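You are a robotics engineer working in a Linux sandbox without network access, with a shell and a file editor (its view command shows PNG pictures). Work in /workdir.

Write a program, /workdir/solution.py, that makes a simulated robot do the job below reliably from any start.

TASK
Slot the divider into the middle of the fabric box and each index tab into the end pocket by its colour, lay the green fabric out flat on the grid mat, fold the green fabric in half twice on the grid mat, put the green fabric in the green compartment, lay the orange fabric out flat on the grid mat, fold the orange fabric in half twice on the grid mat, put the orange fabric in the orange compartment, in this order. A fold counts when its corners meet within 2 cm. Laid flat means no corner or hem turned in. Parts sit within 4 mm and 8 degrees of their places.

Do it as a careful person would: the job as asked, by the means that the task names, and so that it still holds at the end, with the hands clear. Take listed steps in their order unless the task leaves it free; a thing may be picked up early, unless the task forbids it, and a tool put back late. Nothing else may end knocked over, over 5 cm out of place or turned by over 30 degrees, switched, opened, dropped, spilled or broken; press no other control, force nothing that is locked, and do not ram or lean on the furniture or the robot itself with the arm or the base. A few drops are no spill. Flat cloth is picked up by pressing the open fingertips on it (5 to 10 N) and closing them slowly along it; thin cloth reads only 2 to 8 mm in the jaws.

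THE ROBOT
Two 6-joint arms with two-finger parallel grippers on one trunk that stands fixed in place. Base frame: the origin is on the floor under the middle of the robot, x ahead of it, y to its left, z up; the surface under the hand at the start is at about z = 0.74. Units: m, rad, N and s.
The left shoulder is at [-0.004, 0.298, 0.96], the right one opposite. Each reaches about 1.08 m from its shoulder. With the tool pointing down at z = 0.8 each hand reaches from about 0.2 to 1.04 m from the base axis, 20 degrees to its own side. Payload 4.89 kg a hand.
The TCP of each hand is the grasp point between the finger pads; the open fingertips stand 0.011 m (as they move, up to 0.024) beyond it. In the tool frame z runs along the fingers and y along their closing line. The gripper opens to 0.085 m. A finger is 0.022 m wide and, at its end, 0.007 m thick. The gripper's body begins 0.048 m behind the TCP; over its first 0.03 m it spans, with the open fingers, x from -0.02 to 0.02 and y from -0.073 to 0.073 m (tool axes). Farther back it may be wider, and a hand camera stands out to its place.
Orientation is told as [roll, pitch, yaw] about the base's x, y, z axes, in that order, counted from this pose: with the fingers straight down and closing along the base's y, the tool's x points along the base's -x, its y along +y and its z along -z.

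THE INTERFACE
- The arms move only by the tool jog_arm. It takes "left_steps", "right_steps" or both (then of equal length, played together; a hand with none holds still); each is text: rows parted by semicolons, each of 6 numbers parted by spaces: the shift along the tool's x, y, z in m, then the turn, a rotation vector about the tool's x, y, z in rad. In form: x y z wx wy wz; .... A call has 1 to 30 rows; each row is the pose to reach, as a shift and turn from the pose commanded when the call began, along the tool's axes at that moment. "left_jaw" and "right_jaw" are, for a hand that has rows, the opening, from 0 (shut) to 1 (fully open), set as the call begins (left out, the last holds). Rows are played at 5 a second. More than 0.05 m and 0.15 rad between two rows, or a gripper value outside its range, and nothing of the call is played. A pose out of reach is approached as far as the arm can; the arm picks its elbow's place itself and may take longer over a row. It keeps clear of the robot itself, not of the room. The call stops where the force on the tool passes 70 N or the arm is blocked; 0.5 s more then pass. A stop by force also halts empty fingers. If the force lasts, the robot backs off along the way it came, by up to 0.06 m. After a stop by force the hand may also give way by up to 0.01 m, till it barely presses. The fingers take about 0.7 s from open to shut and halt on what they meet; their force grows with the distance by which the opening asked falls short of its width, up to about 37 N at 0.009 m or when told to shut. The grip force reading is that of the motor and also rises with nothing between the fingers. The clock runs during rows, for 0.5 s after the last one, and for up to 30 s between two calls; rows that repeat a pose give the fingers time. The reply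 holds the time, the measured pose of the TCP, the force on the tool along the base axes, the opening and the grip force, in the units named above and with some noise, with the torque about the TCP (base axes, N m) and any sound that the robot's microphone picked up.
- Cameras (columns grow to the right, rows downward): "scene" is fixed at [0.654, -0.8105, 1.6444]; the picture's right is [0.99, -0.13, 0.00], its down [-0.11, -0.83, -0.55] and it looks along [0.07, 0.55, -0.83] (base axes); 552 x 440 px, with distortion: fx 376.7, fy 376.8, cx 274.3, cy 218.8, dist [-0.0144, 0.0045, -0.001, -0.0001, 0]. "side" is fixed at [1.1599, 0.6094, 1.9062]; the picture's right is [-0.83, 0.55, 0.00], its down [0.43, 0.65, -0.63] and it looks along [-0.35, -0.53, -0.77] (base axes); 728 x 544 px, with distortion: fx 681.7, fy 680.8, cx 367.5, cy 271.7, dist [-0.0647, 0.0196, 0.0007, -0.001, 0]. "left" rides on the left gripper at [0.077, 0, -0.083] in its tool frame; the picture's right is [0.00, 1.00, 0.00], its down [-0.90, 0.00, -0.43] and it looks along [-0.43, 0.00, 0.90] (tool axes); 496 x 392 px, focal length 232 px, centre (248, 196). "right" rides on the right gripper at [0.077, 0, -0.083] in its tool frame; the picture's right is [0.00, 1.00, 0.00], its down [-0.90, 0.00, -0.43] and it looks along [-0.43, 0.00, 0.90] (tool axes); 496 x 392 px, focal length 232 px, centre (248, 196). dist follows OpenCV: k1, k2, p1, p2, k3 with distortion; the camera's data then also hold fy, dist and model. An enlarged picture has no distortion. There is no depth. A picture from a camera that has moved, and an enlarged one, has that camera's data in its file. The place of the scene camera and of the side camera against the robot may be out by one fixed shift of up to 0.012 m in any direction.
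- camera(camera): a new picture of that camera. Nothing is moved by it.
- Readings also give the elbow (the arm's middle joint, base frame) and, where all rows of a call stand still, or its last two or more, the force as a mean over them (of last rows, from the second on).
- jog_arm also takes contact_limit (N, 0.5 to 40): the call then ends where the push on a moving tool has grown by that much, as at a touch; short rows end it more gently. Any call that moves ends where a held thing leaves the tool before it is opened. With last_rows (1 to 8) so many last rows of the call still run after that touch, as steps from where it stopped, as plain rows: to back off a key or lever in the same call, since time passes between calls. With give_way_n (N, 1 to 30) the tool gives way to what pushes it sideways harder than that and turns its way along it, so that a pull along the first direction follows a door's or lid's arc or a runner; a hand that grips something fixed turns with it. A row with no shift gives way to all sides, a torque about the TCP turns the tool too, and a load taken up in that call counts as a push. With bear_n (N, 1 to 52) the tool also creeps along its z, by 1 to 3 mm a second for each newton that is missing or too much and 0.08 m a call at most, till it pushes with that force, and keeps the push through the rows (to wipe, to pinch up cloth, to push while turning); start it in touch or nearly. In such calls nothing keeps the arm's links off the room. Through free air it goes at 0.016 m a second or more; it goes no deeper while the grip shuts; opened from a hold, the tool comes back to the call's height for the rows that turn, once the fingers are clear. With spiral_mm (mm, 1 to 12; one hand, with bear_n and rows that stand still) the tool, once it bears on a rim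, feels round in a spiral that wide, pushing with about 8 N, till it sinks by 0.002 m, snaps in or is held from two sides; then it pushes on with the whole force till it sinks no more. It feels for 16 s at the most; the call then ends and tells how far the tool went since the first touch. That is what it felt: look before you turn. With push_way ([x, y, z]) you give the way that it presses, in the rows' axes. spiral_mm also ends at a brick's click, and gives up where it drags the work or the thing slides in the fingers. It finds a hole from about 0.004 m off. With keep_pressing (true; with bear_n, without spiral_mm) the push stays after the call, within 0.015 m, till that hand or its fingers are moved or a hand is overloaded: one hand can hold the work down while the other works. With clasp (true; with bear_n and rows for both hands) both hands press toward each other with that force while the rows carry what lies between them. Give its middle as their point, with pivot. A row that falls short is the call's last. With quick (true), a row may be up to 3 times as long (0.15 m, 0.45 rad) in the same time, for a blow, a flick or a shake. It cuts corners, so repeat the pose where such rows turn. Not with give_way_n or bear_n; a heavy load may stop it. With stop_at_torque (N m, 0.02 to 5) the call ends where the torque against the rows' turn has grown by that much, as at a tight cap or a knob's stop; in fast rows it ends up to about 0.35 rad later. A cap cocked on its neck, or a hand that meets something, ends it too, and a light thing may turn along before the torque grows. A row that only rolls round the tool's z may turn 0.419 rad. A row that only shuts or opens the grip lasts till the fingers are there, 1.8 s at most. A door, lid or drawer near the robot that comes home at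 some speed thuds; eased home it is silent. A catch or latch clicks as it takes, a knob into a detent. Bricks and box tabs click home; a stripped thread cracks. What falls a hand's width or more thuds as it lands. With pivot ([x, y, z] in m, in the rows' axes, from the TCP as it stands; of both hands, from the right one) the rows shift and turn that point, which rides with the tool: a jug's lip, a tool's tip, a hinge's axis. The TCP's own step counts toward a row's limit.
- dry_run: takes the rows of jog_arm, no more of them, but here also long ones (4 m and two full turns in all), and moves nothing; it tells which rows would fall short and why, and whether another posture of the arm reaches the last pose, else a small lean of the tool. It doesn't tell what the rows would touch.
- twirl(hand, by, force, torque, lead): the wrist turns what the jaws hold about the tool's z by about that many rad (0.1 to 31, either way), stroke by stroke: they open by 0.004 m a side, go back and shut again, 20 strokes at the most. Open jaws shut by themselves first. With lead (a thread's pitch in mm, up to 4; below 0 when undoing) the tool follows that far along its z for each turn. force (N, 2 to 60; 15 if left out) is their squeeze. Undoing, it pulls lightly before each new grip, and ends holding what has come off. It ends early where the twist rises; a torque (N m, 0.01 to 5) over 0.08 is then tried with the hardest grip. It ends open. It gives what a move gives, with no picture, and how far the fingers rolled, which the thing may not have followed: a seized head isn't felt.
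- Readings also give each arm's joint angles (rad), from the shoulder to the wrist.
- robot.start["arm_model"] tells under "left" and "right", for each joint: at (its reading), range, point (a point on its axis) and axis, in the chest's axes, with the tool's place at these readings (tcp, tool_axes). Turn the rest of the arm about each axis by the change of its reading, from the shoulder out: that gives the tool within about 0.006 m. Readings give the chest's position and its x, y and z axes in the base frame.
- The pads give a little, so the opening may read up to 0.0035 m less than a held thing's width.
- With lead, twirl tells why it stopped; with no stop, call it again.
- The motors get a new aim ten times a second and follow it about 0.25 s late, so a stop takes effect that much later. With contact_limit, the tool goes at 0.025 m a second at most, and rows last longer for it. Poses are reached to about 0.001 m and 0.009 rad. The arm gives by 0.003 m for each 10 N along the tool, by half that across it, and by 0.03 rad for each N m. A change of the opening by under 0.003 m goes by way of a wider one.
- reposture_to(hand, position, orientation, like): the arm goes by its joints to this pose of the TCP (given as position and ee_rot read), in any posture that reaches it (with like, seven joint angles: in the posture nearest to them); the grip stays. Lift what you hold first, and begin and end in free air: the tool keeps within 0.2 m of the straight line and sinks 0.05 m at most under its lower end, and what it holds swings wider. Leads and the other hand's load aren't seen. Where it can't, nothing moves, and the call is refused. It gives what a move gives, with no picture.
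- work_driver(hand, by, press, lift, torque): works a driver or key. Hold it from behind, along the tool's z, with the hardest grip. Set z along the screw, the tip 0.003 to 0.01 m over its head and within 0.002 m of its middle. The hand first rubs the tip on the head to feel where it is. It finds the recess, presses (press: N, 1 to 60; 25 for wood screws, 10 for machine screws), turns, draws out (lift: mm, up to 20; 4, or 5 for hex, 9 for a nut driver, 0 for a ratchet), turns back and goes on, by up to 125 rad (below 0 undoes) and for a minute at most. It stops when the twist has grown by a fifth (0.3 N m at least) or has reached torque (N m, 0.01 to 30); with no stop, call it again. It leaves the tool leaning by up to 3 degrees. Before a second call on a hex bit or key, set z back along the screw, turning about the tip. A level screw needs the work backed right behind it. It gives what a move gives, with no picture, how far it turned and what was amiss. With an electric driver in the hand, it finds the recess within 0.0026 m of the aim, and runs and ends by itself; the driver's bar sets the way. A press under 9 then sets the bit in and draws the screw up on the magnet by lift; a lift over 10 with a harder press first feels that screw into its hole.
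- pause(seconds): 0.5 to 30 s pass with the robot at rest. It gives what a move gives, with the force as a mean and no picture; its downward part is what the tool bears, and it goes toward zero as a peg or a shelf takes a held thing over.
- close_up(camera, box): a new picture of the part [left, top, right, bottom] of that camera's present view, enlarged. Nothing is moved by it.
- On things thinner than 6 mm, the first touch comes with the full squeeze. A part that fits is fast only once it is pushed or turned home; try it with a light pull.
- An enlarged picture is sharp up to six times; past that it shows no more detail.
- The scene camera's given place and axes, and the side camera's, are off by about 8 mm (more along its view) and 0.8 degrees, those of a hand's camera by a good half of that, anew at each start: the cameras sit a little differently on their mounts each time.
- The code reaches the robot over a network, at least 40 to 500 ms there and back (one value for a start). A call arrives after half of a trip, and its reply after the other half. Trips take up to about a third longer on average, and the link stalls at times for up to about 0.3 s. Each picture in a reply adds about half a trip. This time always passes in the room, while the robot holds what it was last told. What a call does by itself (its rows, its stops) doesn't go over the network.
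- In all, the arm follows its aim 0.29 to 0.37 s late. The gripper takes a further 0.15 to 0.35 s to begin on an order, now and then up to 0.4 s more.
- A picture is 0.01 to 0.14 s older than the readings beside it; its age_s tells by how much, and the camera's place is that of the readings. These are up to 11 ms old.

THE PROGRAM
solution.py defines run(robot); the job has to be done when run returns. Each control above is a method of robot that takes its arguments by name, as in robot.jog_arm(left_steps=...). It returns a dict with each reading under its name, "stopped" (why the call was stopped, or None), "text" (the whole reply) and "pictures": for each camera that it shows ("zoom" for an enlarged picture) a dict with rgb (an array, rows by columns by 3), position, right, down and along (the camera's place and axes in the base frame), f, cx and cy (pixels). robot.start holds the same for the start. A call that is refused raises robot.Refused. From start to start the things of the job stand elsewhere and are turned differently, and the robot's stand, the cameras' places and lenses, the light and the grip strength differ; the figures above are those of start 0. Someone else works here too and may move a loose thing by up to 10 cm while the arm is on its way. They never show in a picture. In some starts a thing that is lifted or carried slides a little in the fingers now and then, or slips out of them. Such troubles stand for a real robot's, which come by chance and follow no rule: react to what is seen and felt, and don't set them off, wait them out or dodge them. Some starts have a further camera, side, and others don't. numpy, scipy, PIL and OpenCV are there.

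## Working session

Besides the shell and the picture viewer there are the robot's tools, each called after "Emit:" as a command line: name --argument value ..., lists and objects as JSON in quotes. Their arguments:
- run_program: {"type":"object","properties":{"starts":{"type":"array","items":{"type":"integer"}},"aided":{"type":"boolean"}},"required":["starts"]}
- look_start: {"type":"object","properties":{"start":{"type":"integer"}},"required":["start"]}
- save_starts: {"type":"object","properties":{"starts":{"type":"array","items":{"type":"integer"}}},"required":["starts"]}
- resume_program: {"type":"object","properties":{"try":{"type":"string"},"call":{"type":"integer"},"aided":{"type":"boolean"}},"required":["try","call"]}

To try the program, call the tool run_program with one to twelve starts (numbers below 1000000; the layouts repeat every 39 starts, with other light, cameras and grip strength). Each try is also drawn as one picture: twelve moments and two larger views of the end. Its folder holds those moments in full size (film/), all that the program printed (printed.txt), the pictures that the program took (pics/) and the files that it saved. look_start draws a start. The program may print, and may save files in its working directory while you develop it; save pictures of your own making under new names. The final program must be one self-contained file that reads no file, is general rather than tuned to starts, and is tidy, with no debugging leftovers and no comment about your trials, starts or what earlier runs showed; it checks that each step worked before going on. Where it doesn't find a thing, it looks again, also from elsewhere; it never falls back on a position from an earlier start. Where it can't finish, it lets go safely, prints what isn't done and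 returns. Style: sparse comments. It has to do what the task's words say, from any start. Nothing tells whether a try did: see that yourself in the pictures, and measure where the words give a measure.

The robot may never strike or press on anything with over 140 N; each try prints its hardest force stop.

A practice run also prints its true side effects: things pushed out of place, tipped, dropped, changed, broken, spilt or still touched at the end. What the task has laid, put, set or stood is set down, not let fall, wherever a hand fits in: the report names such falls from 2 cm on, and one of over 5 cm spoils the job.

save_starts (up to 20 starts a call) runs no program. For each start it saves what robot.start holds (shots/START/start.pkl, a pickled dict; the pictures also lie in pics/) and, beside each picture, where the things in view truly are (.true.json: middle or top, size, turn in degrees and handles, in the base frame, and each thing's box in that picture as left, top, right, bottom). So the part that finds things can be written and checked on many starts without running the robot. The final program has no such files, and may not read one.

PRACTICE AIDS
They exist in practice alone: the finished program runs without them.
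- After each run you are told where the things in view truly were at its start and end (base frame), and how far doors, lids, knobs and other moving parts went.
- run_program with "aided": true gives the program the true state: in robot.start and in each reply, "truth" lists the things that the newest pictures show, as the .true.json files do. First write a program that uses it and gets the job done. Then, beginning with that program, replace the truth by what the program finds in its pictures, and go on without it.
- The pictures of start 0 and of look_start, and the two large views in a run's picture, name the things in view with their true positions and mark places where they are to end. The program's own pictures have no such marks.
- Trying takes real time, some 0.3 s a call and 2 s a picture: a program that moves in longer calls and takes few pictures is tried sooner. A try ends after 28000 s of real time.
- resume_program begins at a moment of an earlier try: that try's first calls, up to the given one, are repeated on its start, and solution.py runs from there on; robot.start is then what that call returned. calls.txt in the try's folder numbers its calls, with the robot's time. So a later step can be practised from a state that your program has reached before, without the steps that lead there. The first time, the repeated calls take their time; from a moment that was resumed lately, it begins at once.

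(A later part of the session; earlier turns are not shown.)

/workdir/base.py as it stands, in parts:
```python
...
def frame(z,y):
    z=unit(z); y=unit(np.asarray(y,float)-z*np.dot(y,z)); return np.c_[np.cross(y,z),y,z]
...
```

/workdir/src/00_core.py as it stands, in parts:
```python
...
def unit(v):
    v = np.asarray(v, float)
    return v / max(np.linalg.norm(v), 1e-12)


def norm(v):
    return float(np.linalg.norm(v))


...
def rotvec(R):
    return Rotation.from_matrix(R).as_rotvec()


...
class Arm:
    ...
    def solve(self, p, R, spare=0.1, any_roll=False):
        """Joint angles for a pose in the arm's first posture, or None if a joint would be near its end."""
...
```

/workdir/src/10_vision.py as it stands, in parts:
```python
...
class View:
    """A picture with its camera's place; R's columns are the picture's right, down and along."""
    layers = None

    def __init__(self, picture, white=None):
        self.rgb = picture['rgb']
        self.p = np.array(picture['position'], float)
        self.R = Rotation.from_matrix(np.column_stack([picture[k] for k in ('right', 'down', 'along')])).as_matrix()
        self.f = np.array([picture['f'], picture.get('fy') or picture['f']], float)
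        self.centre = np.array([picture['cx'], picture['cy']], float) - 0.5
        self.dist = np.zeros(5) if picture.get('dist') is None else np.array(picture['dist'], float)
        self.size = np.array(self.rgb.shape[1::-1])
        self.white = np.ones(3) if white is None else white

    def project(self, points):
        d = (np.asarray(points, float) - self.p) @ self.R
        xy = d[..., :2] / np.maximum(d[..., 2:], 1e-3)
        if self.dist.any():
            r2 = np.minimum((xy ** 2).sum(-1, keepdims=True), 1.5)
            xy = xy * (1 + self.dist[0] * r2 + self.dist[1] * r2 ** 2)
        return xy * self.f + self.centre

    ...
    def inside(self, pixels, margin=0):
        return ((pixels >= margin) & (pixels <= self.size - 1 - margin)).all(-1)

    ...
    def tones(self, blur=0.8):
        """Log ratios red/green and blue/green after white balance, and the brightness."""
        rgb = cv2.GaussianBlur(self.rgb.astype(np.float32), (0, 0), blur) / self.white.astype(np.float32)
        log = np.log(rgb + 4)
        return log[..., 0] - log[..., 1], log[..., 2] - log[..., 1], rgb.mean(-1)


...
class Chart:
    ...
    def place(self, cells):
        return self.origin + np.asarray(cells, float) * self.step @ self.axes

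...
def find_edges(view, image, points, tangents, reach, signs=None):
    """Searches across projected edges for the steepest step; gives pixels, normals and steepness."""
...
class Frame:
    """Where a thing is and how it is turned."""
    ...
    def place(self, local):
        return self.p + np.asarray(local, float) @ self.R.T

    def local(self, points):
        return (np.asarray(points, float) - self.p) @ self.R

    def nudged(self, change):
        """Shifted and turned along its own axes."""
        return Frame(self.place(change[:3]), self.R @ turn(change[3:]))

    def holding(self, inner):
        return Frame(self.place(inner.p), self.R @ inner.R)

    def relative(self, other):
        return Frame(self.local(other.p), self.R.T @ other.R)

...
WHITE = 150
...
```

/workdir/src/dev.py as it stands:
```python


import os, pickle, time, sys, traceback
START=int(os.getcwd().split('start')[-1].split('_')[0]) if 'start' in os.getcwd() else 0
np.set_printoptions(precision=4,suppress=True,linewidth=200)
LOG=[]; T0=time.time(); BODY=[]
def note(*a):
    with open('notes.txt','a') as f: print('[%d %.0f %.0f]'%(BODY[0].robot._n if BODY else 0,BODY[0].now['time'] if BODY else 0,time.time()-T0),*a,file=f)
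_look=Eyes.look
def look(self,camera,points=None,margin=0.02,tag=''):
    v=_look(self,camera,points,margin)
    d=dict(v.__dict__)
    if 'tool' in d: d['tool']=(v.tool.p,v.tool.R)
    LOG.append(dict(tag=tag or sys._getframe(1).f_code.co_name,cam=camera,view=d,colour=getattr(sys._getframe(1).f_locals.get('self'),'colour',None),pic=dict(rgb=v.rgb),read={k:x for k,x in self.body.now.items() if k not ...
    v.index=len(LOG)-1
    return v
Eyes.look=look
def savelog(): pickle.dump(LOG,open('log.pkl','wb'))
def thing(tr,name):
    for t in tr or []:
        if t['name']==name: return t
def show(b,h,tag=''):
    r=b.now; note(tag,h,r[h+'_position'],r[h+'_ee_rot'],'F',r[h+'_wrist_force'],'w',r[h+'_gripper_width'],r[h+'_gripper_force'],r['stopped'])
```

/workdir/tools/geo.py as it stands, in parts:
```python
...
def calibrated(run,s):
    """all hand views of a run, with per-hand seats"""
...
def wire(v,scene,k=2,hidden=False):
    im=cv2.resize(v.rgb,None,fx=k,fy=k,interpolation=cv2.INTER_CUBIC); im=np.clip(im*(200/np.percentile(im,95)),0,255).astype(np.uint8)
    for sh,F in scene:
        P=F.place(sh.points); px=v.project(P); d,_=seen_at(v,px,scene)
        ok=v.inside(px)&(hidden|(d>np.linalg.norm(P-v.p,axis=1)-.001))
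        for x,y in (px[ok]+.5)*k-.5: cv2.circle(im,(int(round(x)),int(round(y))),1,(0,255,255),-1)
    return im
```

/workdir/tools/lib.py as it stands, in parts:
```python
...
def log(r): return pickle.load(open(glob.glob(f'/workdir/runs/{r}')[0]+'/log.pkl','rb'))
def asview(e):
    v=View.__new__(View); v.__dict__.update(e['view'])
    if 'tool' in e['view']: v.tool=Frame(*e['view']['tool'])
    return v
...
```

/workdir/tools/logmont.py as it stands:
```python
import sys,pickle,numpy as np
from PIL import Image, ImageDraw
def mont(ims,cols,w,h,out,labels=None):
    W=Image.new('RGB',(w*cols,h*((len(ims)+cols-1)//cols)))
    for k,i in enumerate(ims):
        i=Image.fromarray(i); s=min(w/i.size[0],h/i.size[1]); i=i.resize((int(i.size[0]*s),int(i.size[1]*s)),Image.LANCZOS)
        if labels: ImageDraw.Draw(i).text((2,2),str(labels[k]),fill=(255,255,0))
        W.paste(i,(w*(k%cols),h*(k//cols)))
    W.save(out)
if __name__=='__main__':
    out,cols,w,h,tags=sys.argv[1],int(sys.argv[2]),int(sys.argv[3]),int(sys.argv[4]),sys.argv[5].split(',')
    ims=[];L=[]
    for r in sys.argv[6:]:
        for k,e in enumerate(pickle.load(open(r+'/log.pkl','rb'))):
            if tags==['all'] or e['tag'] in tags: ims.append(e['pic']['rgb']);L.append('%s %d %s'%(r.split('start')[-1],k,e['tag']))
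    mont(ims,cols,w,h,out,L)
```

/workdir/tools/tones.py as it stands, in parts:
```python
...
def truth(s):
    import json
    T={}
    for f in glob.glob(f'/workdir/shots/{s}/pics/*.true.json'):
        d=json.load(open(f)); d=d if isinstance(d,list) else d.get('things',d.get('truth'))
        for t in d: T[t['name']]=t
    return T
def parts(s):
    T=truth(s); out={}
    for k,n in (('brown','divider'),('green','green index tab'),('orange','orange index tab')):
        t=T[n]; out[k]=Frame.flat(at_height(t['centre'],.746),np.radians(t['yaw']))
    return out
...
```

View /workdir/view/a.png

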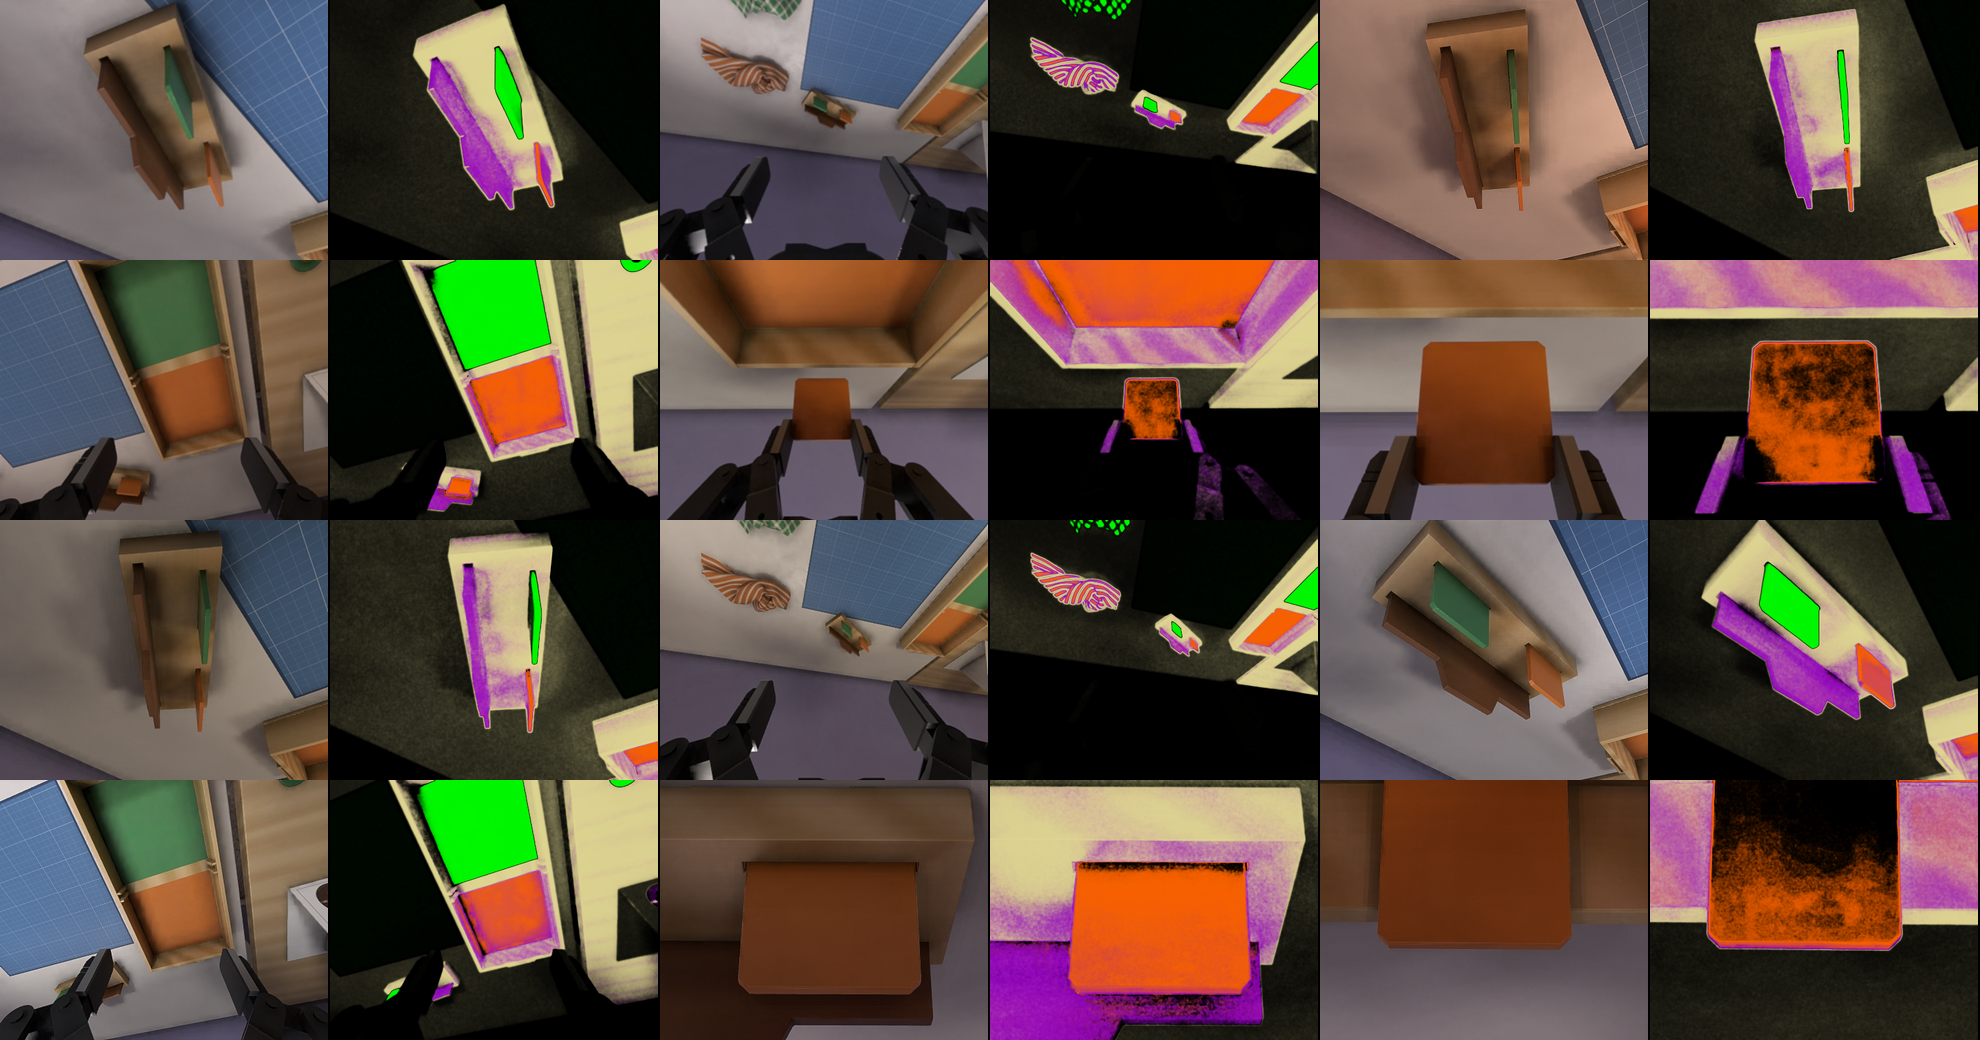

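```bash
cd /workdir; cat > src/20_solids.py <<'E'


# ---------------------------------------------------------------- seeing the box, the divider and the tabs

MATERIALS = ['wood', 'green', 'orange', 'brown']


def likeness(view, material):
    """A picture that is near 1 on a material and falls off on what usually lies round it."""
    if material not in view.known:
        red, blue, bright = view.tones()
        light = np.log((bright + 1) / WHITE)
        view.known[material] = np.clip({
            'wood': lambda: -blue / 0.3,
            'green': lambda: np.minimum(-red, -blue) / 0.3,
            'orange': lambda: (np.minimum(red, -1.2 * blue) + 0.15 * light - 0.1) / 0.3,
            'brown': lambda: np.minimum((1.6 * red + 0.7 * blue - 0.15 * light - 0.15) / 0.3, np.minimum(-blue / 0.3, -light / 0.6)),
        }[material](), 0, 1.5)
    return view.known[material]


class Shape:
    """A thing made of blocks; each is a material, two opposite corners and how far its top is drawn in along x."""

    def __init__(self, blocks, spacing):
        self.materials = np.array([MATERIALS.index(block[0]) for block in blocks])
        self.bounds = np.array([np.sort(block[1:3], axis=0) for block in blocks])
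        self.low, self.high = self.bounds[:, 0].min(0), self.bounds[:, 1].max(0)
        self.corners, normals, edges = [], [], []
        for (material, _, _, taper), (low, high) in zip(blocks, self.bounds):
            corners = np.array(list(itertools.product(*zip(low, high))))
            corners[1::2, 0] += taper * np.array([1, 1, -1, -1])
            slope = taper / (high[2] - low[2])
            normals.append([[-1, 0, slope], [1, 0, slope], [0, -1, 0], [0, 1, 0], [0, 0, -1], [0, 0, 1]])
            self.corners.append(corners)
            for start, end in ((corners[i], corners[i + k]) for i in range(8) for k in (1, 2, 4) if not i & k):
                length, along = norm(end - start), unit(end - start)
                inset = min(length / 2, 0.005)
                for s in np.linspace(inset, length - inset, 1 + int((length - 2 * inset) / spacing)):
                    edges.append(np.r_[start + s * along, along, MATERIALS.index(material)])
        self.normals, edges = np.array(normals), np.array(edges)
        self.offsets = np.einsum('bfk,bck->bfc', self.normals, self.corners).max(2)
        self.corners = np.vstack(self.corners)
        self.points, self.tangents, self.kinds = edges[:, :3], edges[:, 3:6], edges[:, 6].astype(int)

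    def cast(self, origin, rays):
        """How far each ray goes till it meets the thing, and the material that it meets."""
        slopes = (rays @ self.normals.reshape(-1, 3).T).reshape((-1,) + self.offsets.shape) + 1e-12
        depths = (self.offsets - self.normals @ origin) / slopes
        enter, leave = np.where(slopes < 0, depths, 0.0).max(2), np.where(slopes > 0, depths, np.inf).min(2)
        enter[enter >= leave] = np.inf
        return enter.min(1), self.materials[enter.argmin(1)]

    def distance(self, points):
        beyond = np.maximum(self.bounds[:, 0] - points[:, None], points[:, None] - self.bounds[:, 1])
        return np.linalg.norm(np.maximum(beyond, 0), axis=2).min(1)


def box_shape():
    blocks = [('wood', (-0.174, -0.09, 0.0), (0.174, 0.09, 0.0055), 0)]
    for k, colour in ((-1, 'green'), (1, 'orange')):
        blocks += [(colour, (0.009 * k, -0.083, 0.0), (0.167 * k, 0.083, 0.006), 0),
                   ('wood', (0.168 * k, -0.09, 0.0), (0.174 * k, 0.09, 0.05), 0),
                   ('wood', (-0.174, 0.084 * k, 0.0), (0.174, 0.09 * k, 0.05), 0),
                   ('wood', (0.174 * k, -0.03, 0.019), (0.1835 * k, 0.03, 0.043), 0),
                   ('wood', (-0.008, 0.076 * k, 0.0), (0.008, 0.084 * k, 0.048), 0)]
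    return Shape(blocks, 0.005)


BOX = box_shape()
PARTS = {'brown': Shape([('brown', (-0.082, -0.003, 0.0), (0.082, 0.003, 0.044), 0),
                         ('brown', (-0.035, -0.003, 0.044), (0.035, 0.003, 0.066), 0.008)], 0.003),
         **{colour: Shape([(colour, (-0.025, -0.002, 0.0), (0.025, 0.002, 0.056), 0)], 0.002) for colour in ('green', 'orange')}}


def seen_at(view, pixels, scene):
    """The depth and the material at each pixel for a list of (shape, frame); the material is -1 where none of them is."""
    rays = view.rays(pixels)
    depths, materials = np.array([shape.cast(frame.local(view.p), rays @ frame.R) for shape, frame in scene]).transpose(1, 0, 2)
    nearest = depths.argmin(0), np.arange(len(rays))
    return depths[nearest], np.where(np.isfinite(depths[nearest]), materials[nearest], -1).astype(int)


def borders(view, shape, frame, others):
    """The edge points of a thing at which its material ends in a view, and the way into the material."""
    points, tangents = frame.place(shape.points), shape.tangents @ frame.R.T
    index = np.flatnonzero(view.inside(view.project(points), 4) & ((points - view.p) @ view.R[:, 2] > 0.03))
    across = np.cross(points[index] - view.p, tangents[index])
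    across /= np.linalg.norm(across, axis=1, keepdims=True) + 1e-9
    reach = np.linalg.norm(points[index] - view.p, axis=1)
    (near, first), (far, second) = (seen_at(view, view.project(points[index] + k * across), [(shape, frame)] + others) for k in (2e-4, -2e-4))
    kinds = shape.kinds[index]
    keep = (np.minimum(near, far) > reach - 0.003) & ((first == kinds) != (second == kinds))
    return index[keep], (across * np.where(first == kinds, 1, -1)[:, None])[keep]


def fit(views, shape, frame, spread, reaches, others=()):
    """Moves a thing till its edges meet those in the views; also gives the share of them that then do."""
    spread, x = np.asarray(spread, float) + 1e-7, np.zeros(6)
    pivot = Frame(frame.place((shape.low + shape.high) / 2), frame.R)
    placed = lambda x: pivot.nudged(x).holding(pivot.relative(frame))

    def misses(x):
        now = placed(x)
        return np.concatenate([((view.project(now.place(points)) - found) * normals).sum(1) / scale for view, scale, points, found, normals in edges])

    for reach in list(reaches) + [0.0]:
        now, edges, sought = placed(x), [], 0
        for view in views:
            index, inward = borders(view, shape, now, list(others))
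            scale = view.scale(now.place(shape.points[index].mean(0))) if len(index) else 1.0
            for kind in np.unique(shape.kinds[index]):
                own = shape.kinds[index] == kind
                points, tangents = shape.points[index[own]], shape.tangents[index[own]] @ now.R.T
                if reach:
                    found, normals, steep = find_edges(view, likeness(view, MATERIALS[kind]), now.place(points), tangents, reach * scale, inward[own])
                else:
                    found, normals, steep = find_edges(view, np.sqrt(view.rgb.astype(np.float32)), now.place(points), tangents, 0.0005 * scale)
                keep, sought = steep > (0.03 if reach else 0.08), sought + own.sum()
                edges.append((view, scale + 1000, points[keep], found[keep], normals[keep]))
        if sum(len(edge[2]) for edge in edges) < 12:
            return frame, 0.0
        noise = max(reach / 8, 0.00015)
        x = least_squares(lambda x: np.r_[misses(x) / noise, x / spread], x, x_scale=spread, loss='cauchy', f_scale=1.5, max_nfev=10).x
        if reach:
            share = (np.abs(misses(x)) < 0.0005).sum() / sought
    return placed(x), share
E
python3 - <<'E'
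s=open('/workdir/src/10_vision.py').read()
s=s.replace("    layers = None\n","").replace("        self.white = np.ones(3) if white is None else white\n","        self.white = np.ones(3) if white is None else white\n        self.known = {}\n")
open('/workdir/src/10_vision.py','w').write(s)
s=open('/workdir/tools/lib.py').read()
s=s.replace("v.__dict__.update(e['view'])\n","v.__dict__.update(e['view']); v.known={}\n")
open('/workdir/tools/lib.py','w').write(s)
s=open('/workdir/src/dev.py').read()
s=s.replace("d=dict(v.__dict__)","d=dict(v.__dict__); d['known']={}")
open('/workdir/src/dev.py','w').write(s)
E
cd tools; cat > t1.py <<'E'
from tones import *
ims=[]
def lab(v):
    return np.clip(np.dstack([likeness(v,m) for m in ('orange','green','brown')])*200,0,255).astype(np.uint8)
for s,tags in ((0,'rack wide'),(2,'rack box'),(4,'hover held'),(5,'rack wide'),(8,'rack box'),(3,'pre seated')):
    V=calibrated('020',s)
    for t in tags.split():
        v=[v for v in V if v.tag==t][-1 if t in('held','hover','pre','seated') else 0]; ims+=[v.rgb,lab(v)]
mont(ims,6,300,240,'../view/a.png')
E
python3 t1.py
cat > t2.py <<'E'
from tones import *
import time
rng=np.random.default_rng(0)
for s in (0,1,2,3,4,5,8,11):
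    V=calibrated('020',s); P=parts(s); vs=[v for v in V if v.tag=='rack'][:2]; o=''
    for c in PARTS:
        res=[]
        for k in range(4):
            t=time.time(); F0=P[c].nudged(np.r_[rng.normal(0,.003,2),0,0,0,rng.normal(0,.08)])
            F,sh=fit(vs,PARTS[c],F0,[.01,.01,.002,.05,.02,.2],(.008,.004,.002,.001),[(PARTS[d],P[d]) for d in P if d!=c]); r=P[c].relative(F)
            res.append(np.r_[r.place([0,0,.04])*1000-[0,0,40],np.degrees(rotvec(r.R)),sh])
        res=np.array(res); print(s,c,np.median(res,0).round(2),'dev',np.abs(res-np.median(res,0)).max(0).round(1)[:6],'%.2f'%(time.time()-t))
E
python3 t2.py
```

```text
0 brown [-1.39  4.32 -6.86  6.04  3.62  1.2   0.69] dev [0. 0. 0. 0. 0. 0.] 0.19
0 green [ 0.01  1.43 -1.59  3.07 -0.92 -0.88  0.57] dev [0. 0. 0. 0. 0. 0.] 0.19
0 orange [-1.04  1.09  1.48  3.36  1.55 -0.57  0.65] dev [0.4 1.3 0.3 5.3 2.1 1.6] 0.15
1 brown [ 0.33  0.6  -5.84  3.18  3.68  0.96  0.72] dev [0.4 0.3 0.3 0.3 6.2 1.7] 0.17
1 green [ 0.77 -1.64 -1.44  0.14  0.03 -0.74  0.65] dev [0.1 0.  1.7 4.8 0.2 3.1] 0.17
1 orange [-0.17 -0.81 -0.14  0.96  1.36 -0.68  0.73] dev [0.8 1.8 2.3 6.9 3.4 1.8] 0.17
2 brown [ 1.33  2.55 -5.02  1.22  2.7   0.19  0.71] dev [0.4 0.2 1.1 0.  1.  0.1] 0.17
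2 green [ 2.2   3.29 -2.    5.93 -0.31 -0.76  0.62] dev [0.2 1.4 0.1 5.  0.7 0.1] 0.14
2 orange [ 0.77  1.46 -0.47 -0.16  0.04 -0.83  0.8 ] dev [1.6 2.8 0.3 9.9 5.  2.3] 0.15
3 brown [-0.77  0.93 -2.47  2.42  0.39  0.27  0.66] dev [0.2 0.7 3.1 0.  2.8 0.6] 0.16
3 green [-0.67  1.87 -1.96  6.09 -0.96 -1.08  0.62] dev [0.1 1.2 0.1 4.8 0.8 0.4] 0.14
3 orange [-3.19  3.92 -1.35 10.12  4.87  2.36  0.67] dev [1.6 3.2 0.9 9.9 4.7 2.8] 0.17
4 brown [-0.71  1.87 -2.31 12.68  0.15  0.43  0.72] dev [0. 0. 0. 0. 0. 0.] 0.19
4 green [ 1.2   1.49  1.19  7.27 -2.36 -0.61  0.46] dev [0.1 0.2 0.2 0.  0.3 0.2] 0.21
4 orange [-0.07  0.45  1.47  7.91 -0.15  0.8   0.62] dev [0.1 0.3 2.4 7.7 0.5 1.5] 0.17
5 brown [-0.25 -0.48 -4.93  0.27  2.1   0.37  0.7 ] dev [0.2 4.2 3.2 3.  2.5 3. ] 0.19
5 green [ 0.04 -0.9  -1.63  0.18 -0.12  0.57  0.73] dev [0. 0. 0. 0. 0. 0.] 0.16
5 orange [-1.59  0.87  3.    5.2   3.5   1.16  0.48] dev [1.4 2.  4.7 5.5 2.8 0.8] 0.24
8 brown [-1.83 -0.03 -0.35 13.16 -0.1   0.45  0.71] dev [0.  0.2 0.2 0.1 0.1 0. ] 0.27
8 green [-1.17  0.41  0.94  7.58  2.92  2.15  0.55] dev [0.3 0.5 2.6 6.5 2.2 2.3] 0.20
8 orange [-2.   -2.34  4.32  8.99 -2.25  0.22  0.6 ] dev [1.  1.3 1.7 0.6 2.1 0.6] 0.25
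11 brown [ 1.55  1.73 -5.94  1.84  2.96  0.78  0.71] dev [0.  0.  0.1 0.  0.  0. ] 0.14
11 green [ 1.85 -0.96 -1.18  0.39 -0.2  -0.48  0.77] dev [0.2 2.3 0.3 9.6 1.5 1.1] 0.12
11 orange [ 1.94 -0.34 -0.53  0.84  1.12 -0.48  0.72] dev [1.5 2.6 0.2 8.4 4.  2.7] 0.13
```

View /workdir/view/a.png

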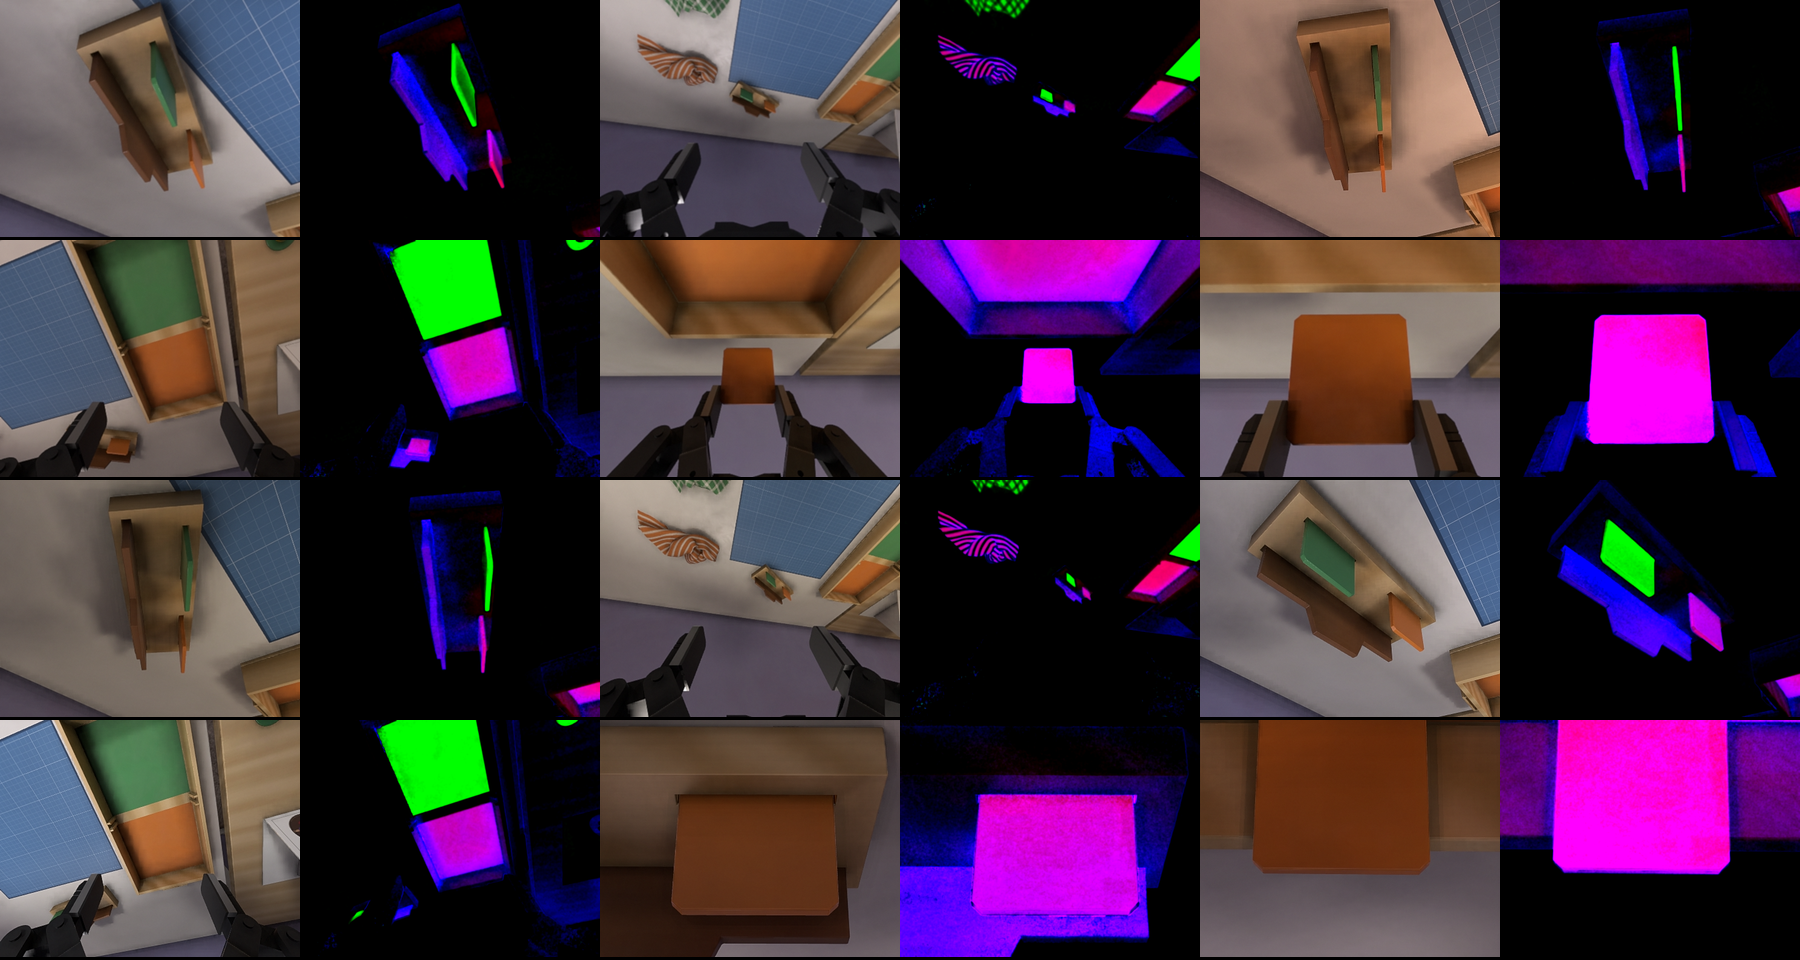

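```bash
cd /workdir/tools; cat > t2.py <<'E'
from tones import *
import time
rng=np.random.default_rng(0)
SK=Shape([('wood',(-.1,-.015,-.006),(.1,.015,.017),0)],1)
ims=[]
for s in (0,1,2,3,4,5,8,11):
    V=calibrated('020',s); P=parts(s); vs=[v for v in V if v.tag=='rack'][:2]; o=''; sc=[]
    for c in PARTS:
        res=[]
        for k in range(4):
            t=time.time(); F0=P[c].nudged(np.r_[rng.normal(0,.003,2),0,0,0,rng.normal(0,.08)])
            F,sh=fit(vs,PARTS[c],F0,[.01,.01,.001,.03,.01,.2],(.008,.004,.002,.001),[(PARTS[d],P[d]) for d in P if d!=c]+[(SK,F0)]); r=P[c].relative(F)
            res.append(np.r_[r.place([0,0,.04])*1000-[0,0,40],np.degrees(rotvec(r.R)),sh])
        sc.append((PARTS[c],F))
        res=np.array(res); print(s,c,np.median(res,0).round(2),'dev',np.abs(res-np.median(res,0)).max(0).round(1)[:6],'%.2f'%(time.time()-t))
    if s in(0,8): ims+=[wire(v,sc) for v in vs]
mont(ims,2,900,700,'../view/a.png')
E
python3 t2.py
```

```text
0 brown [-2.08  4.06 -9.42 -4.58 -0.24 -0.79  0.72] dev [0. 0. 0. 0. 0. 0.] 0.13
0 green [-0.19  1.01 -2.07  0.22 -0.17 -0.96  0.85] dev [0.  0.  0.  0.  0.1 0. ] 0.15
0 orange [-1.17  1.34 -1.65  0.61  0.34 -0.86  0.77] dev [0. 0. 0. 0. 0. 0.] 0.13
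1 brown [ 0.39  0.64 -8.44 -3.07  0.95  0.61  0.78] dev [0.5 0.9 0.7 1.  0.9 1.1] 0.20
1 green [ 0.79 -1.73 -1.52 -0.28  0.09 -0.53  0.87] dev [0. 0. 0. 0. 0. 0.] 0.14
1 orange [-0.15 -0.81 -0.08  0.85  1.22 -0.73  0.83] dev [0.  0.  0.2 0.1 0.1 0. ] 0.15
2 brown [ 1.86  1.75 -6.7  -2.4  -0.06 -0.56  0.78] dev [0.7 0.9 1.3 3.3 2.9 0.8] 0.15
2 green [ 2.01  1.61 -2.04 -0.43  0.17 -0.21  0.98] dev [0. 0. 0. 0. 0. 0.] 0.09
2 orange [ 0.77  1.48 -0.61 -0.12 -0.06 -0.77  0.93] dev [0. 0. 0. 0. 0. 0.] 0.11
3 brown [-1.33  1.19 -5.22 -1.5  -2.22 -0.28  0.81] dev [0. 0. 0. 0. 0. 0.] 0.14
3 green [-0.77  0.36 -2.21 -0.33  0.12 -0.16  0.97] dev [0. 0. 0. 0. 0. 0.] 0.10
3 orange [-1.74  1.03 -1.05  1.15  1.17 -0.57  0.85] dev [0.  0.  0.  0.1 0.  0. ] 0.16
4 brown [ 0.01  0.36 -6.    1.47  0.2   0.74  0.64] dev [0.1 0.6 1.7 4.1 2.1 0.6] 0.15
4 green [ 0.12  1.58 -1.25  0.43 -0.24 -0.67  0.8 ] dev [0. 0. 0. 0. 0. 0.] 0.16
4 orange [-0.11  0.64 -0.85  0.25 -0.82 -0.81  0.83] dev [0.  0.  0.1 0.  0.  0. ] 0.12
5 brown [ 0.13 -0.93 -4.7  -1.19  1.96  0.21  0.84] dev [0.2 3.6 3.1 5.2 2.5 2.9] 0.14
5 green [ 0.05 -0.89 -1.65  0.21 -0.28  0.62  0.82] dev [0. 0. 0. 0. 0. 0.] 0.13
5 orange [-0.14 -1.1  -2.15  0.32 -0.39  0.52  0.84] dev [0. 0. 0. 0. 0. 0.] 0.12
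8 brown [-1.44  0.86 -4.29  3.13 -2.19  0.84  0.74] dev [0.4 0.2 0.  1.1 4.7 0.1] 0.18
8 green [-0.88  0.9  -1.84  0.43 -0.   -0.17  0.75] dev [0.  0.  0.1 0.3 0.5 0.1] 0.17
8 orange [-1.03  0.15 -0.73 -0.29 -0.56 -0.03  0.79] dev [0. 0. 0. 0. 0. 0.] 0.16
11 brown [ 1.82  0.96 -7.58 -2.77 -0.03  0.04  0.88] dev [0. 0. 0. 0. 0. 0.] 0.16
11 green [ 1.86 -1.01 -1.22  0.09 -0.13 -0.35  0.94] dev [0.  0.  0.  0.  0.1 0.3] 0.13
11 orange [ 2.06 -0.45 -0.44  0.86  0.87 -0.44  0.82] dev [0.  0.  0.  0.  0.1 0. ] 0.12
```

View /workdir/view/a.png

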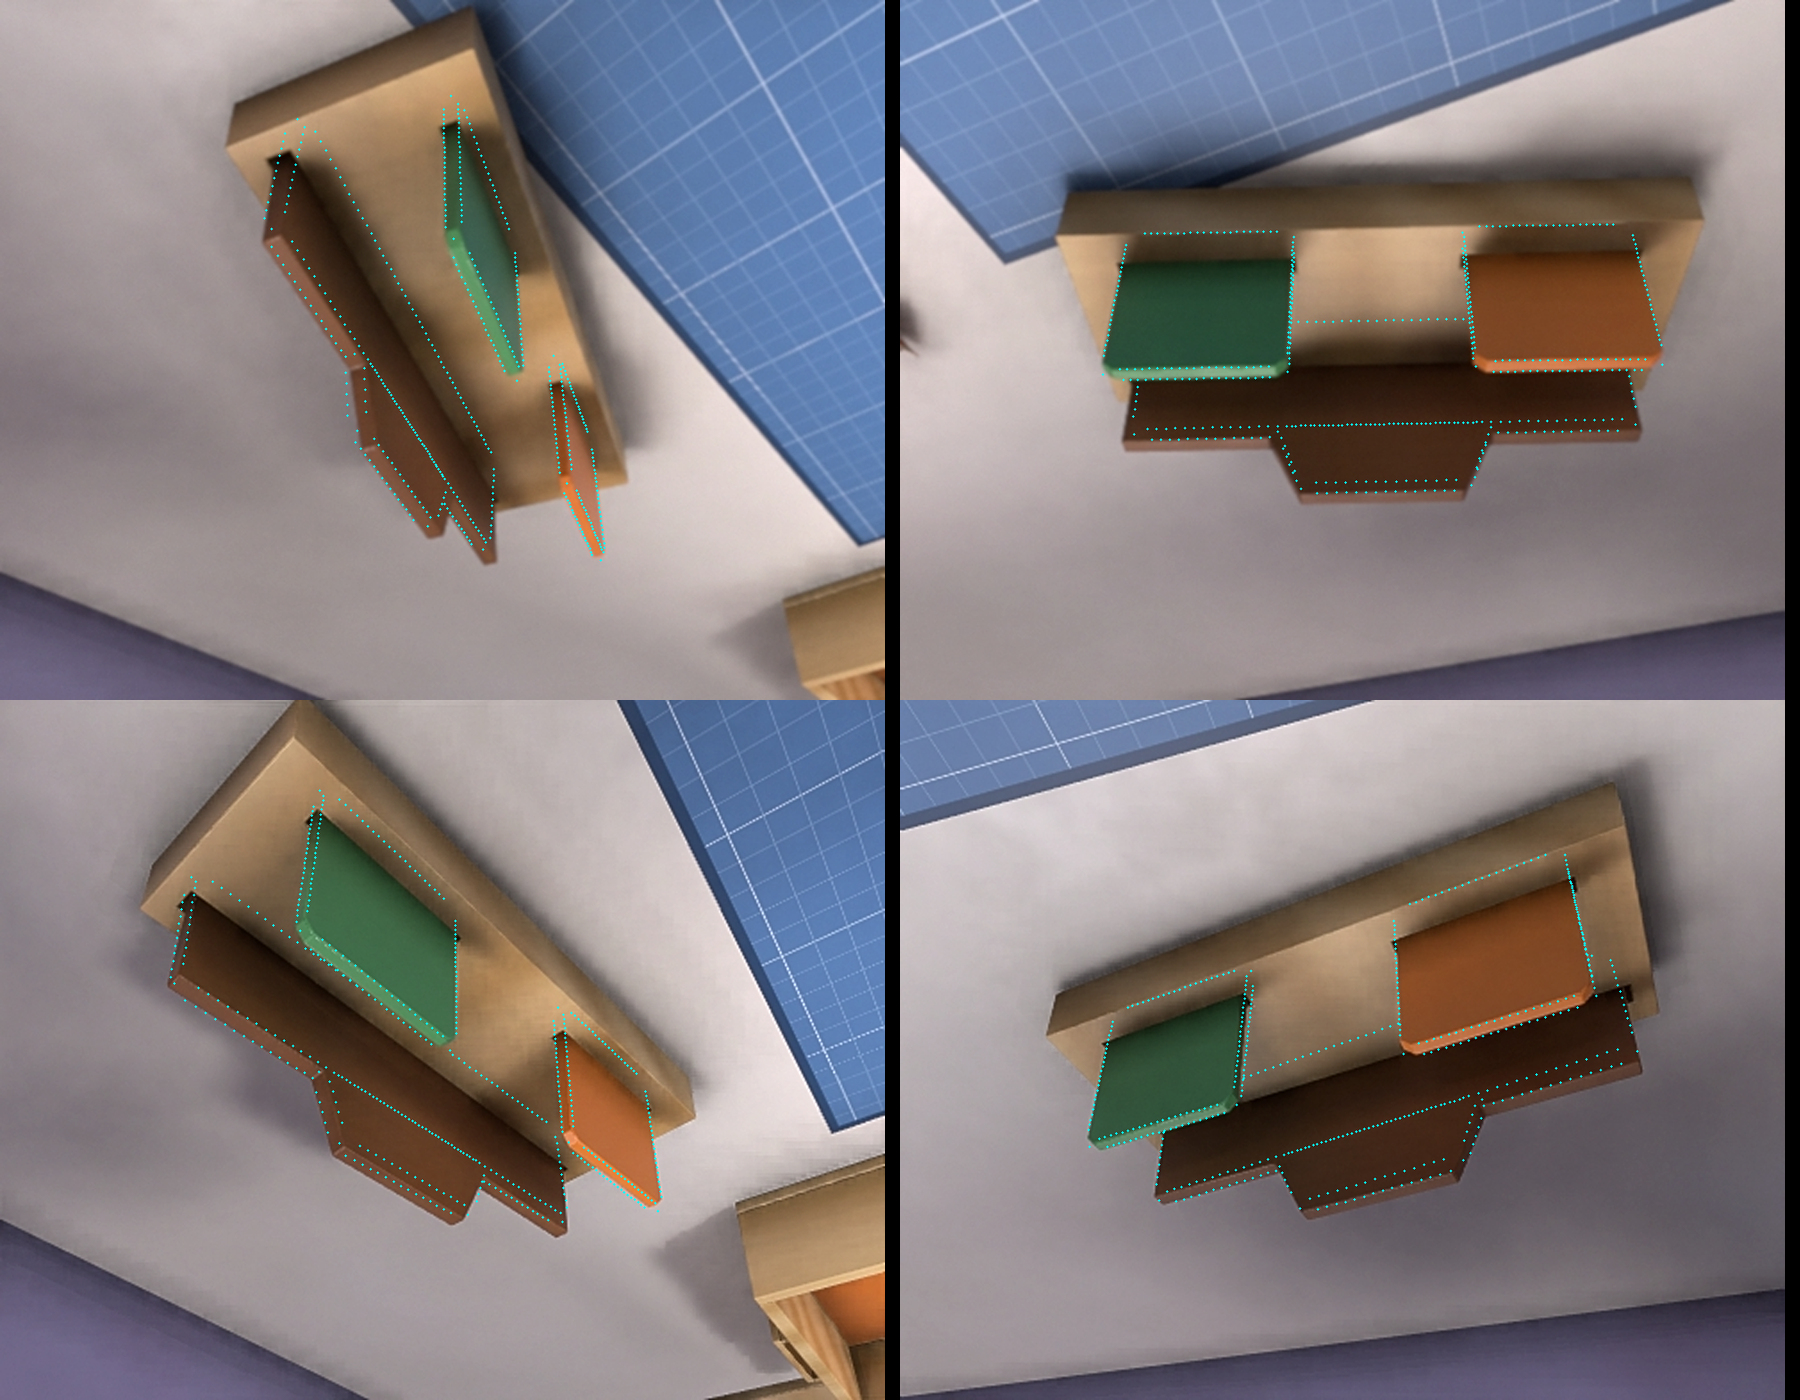

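```bash
cd /workdir; python3 - <<'E'
s=open('src/20_solids.py').read()
s=s.replace("""np.minimum((1.6 * red + 0.7 * blue - 0.15 * light - 0.15) / 0.3, np.minimum(-blue / 0.3, -light / 0.6)),""","""np.minimum(1.6 * red + 0.7 * blue - 0.08 * light, -1.2 * blue) / 0.35,""")
s=s.replace("""        noise = max(reach / 8, 0.00015)
        x = least_squares(lambda x: np.r_[misses(x) / noise, x / spread], x, x_scale=spread, loss='cauchy', f_scale=1.5, max_nfev=10).x
""","""        for _ in range(5):
            miss = misses(x)
            weights = 0.3 / np.hypot(miss, max(reach / 5, 0.0002))
            slopes = np.column_stack([(misses(x + 0.01 * step) - miss) * 100 * weights for step in np.diag(spread)])
            x = x - spread * np.linalg.solve(slopes.T @ slopes + np.eye(6), slopes.T @ (miss * weights) + x / spread)
""")
open('src/20_solids.py','w').write(s)
E
cd tools; python3 t2.py
```

```text
0 brown [-0.55  1.16 -1.81 -0.3   0.21 -0.06  0.82] dev [0.  0.1 0.  0.  0.  0.1] 0.11
0 green [-0.2   0.93 -1.69  0.54 -0.04 -0.91  0.85] dev [0. 0. 0. 0. 0. 0.] 0.08
0 orange [-1.1   1.18 -1.33  0.69  0.07 -0.72  0.78] dev [0. 0. 0. 0. 0. 0.] 0.10
1 brown [ 0.66 -1.26 -1.6  -0.61  0.16 -0.23  0.88] dev [0.4 0.2 0.  0.6 0.1 0. ] 0.09
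1 green [ 0.79 -1.76 -1.29 -0.02  0.05 -0.54  0.95] dev [0. 0. 0. 0. 0. 0.] 0.10
1 orange [-0.06 -0.95 -0.66  0.28  0.05 -0.36  0.83] dev [0. 0. 0. 0. 0. 0.] 0.06
2 brown [ 1.94  1.18 -1.45 -0.17  0.08 -0.46  0.82] dev [0. 0. 0. 0. 0. 0.] 0.08
2 green [ 1.98  1.62 -1.81 -0.24  0.04 -0.32  0.98] dev [0. 0. 0. 0. 0. 0.] 0.09
2 orange [ 0.78  1.46 -0.07 -0.18 -0.   -0.85  0.93] dev [0. 0. 0. 0. 0. 0.] 0.08
3 brown [-1.01  0.46 -1.96 -0.53  0.06 -0.03  0.86] dev [0.1 0.  0.  0.  0.  0. ] 0.07
3 green [-0.77  0.34 -1.91 -0.04  0.05 -0.13  0.97] dev [0. 0. 0. 0. 0. 0.] 0.07
3 orange [-1.54  0.71 -0.34 -0.01  0.05 -0.4   0.85] dev [0. 0. 0. 0. 0. 0.] 0.09
4 brown [-0.19  0.72 -1.41 -0.15 -0.01  0.39  0.77] dev [0.  0.3 0.2 0.1 0.1 0.2] 0.10
4 green [ 1.01  0.75 -0.37  0.17 -0.19 -1.16  0.81] dev [0. 0. 0. 0. 0. 0.] 0.09
4 orange [-0.07  0.67 -0.74  0.39 -0.11 -0.79  0.83] dev [0. 0. 0. 0. 0. 0.] 0.07
5 brown [ 0.13 -1.27 -1.66 -0.57 -0.17  0.31  0.9 ] dev [0.  3.9 1.1 0.8 0.  2.7] 0.11
5 green [ 0.05 -0.91 -1.49  0.26 -0.09  0.64  0.82] dev [0. 0. 0. 0. 0. 0.] 0.06
5 orange [-0.42 -0.73 -0.03  0.31  0.05 -0.21  0.83] dev [0.  0.  0.  0.  0.  0.1] 0.06
8 brown [-1.67 -1.16  0.31  0.32  0.04  0.64  0.74] dev [3.6 2.1 0.4 1.8 0.3 2.1] 0.12
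8 green [ 0.14 -0.4  -0.38  0.06 -0.17 -1.18  0.79] dev [0.  0.  0.  0.1 0.  0.1] 0.09
8 orange [-1.01  0.17 -0.97  0.23  0.01  0.01  0.8 ] dev [0. 0. 0. 0. 0. 0.] 0.06
11 brown [ 2.5  -0.03 -1.65 -0.31  0.13  0.24  0.84] dev [0.  0.  0.  0.1 0.  0. ] 0.10
11 green [ 1.86 -1.05 -1.08  0.1  -0.01 -0.04  0.89] dev [0. 0. 0. 0. 0. 0.] 0.09
11 orange [ 2.16 -0.62 -0.79  0.36  0.03 -0.1   0.81] dev [0.  0.  0.  0.1 0.  0. ] 0.06
```

```bash
cd /workdir/tools; python3 - <<'E'
from tones import *
for k,t in truth(0).items(): print(k,{a:b for a,b in t.items() if a not in('name','box')})
E
grep -h -E "mat |height|down" ../runs/020_start0/notes.txt | cut -c1-220
```

```text
divider {'centre': [0.939, -0.334, 0.779], 'size': [0.164, 0.006, 0.066], 'yaw': -118.0, 'tilt': 0, 'foot_top_z': [0.746, 0.812]}
green index tab {'centre': [0.877, -0.357, 0.774], 'size': [0.05, 0.004, 0.056], 'yaw': -118.0, 'tilt': 0, 'foot_top_z': [0.746, 0.802]}
orange index tab {'centre': [0.924, -0.269, 0.774], 'size': [0.05, 0.004, 0.056], 'yaw': -118.0, 'tilt': 0, 'foot_top_z': [0.746, 0.802]}
green fabric {'centre': [0.62, -0.487, 0.755], 'corners': [[0.594, -0.375, 0.74], [0.559, -0.474, 0.761], [0.633, -0.577, 0.743], [0.677, -0.532, 0.755]], 'top_z': 0.785}
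grid mat {'top': [0.725, -0.226, 0.74], 'size': [0.35, 0.32], 'yaw': -99.0}
green compartment {'top': [0.719, 0.069, 0.746], 'size': [0.162, 0.158], 'yaw': -99.0}
orange fabric {'centre': [0.807, -0.548, 0.756], 'corners': [[0.801, -0.457, 0.744], [0.727, -0.656, 0.74], [0.771, -0.671, 0.741], [0.865, -0.477, 0.745]], 'top_z': 0.792}
orange compartment {'top': [0.891, 0.042, 0.746], 'size': [0.162, 0.158], 'yaw': -99.0}
fabric box {'centre': [0.805, 0.055, 0.765], 'size': [0.18, 0.367, 0.05], 'yaw': -99.0, 'tilt': 0, 'foot_top_z': [0.74, 0.79]}
[26 46 54] mat [ 0.7262 -0.2259  0.7413] -9.422837254142605 {'left': array([ 0.0011, -0.001 ,  0.0014, -0.0034, -0.004 ,  0.0143]), 'right': array([-0.0008,  0.0016, -0.0032, -0.002 , -0.0014,  0.0133])} 0.47648483100000
[86 133 181] down right [0.6297, 0.084, 0.8437] [0.0, 0.0, -0.164] F [0.5, -0.2, 1.8] w 0.0503 36.8 stopped in row 11 (right hand): the force on the tool changed by as much as was asked; the commanded pose now lies on th
[86 133 181] height 0.03920000000000001
[89 143 198] height [-0.0001  0.0016  0.0167]
[90 145 201] down right [0.6317, 0.0829, 0.8209] [-0.002, -0.002, -0.141] F [1.1, -1.0, 0.1] w 0.0499 36.1 stopped in row 3 (right hand): the force on the tool changed by as much as was asked; the commanded pose now lies
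[90 145 201] height 0.01639999999999997
[110 176 246] down right [0.9709, 0.0263, 0.8494] [-0.005, -0.694, -0.154] F [0.7, -0.2, 0.7] w 0.05 37.0 stopped in row 11 (right hand): the force on the tool changed by as much as was asked; the commanded pose now lies
[110 176 246] height 0.04262542520950907
[113 184 257] height [ 0.002  -0.0031  0.0204]
[114 186 260] down right [0.9682, 0.0273, 0.8272] [0.0, -0.705, -0.159] F [1.3, -0.1, 1.6] w 0.05 36.1 stopped in row 4 (right hand): the force on the tool changed by as much as was asked; the commanded pose now lies on 
[114 186 260] height 0.020425425209509074
```

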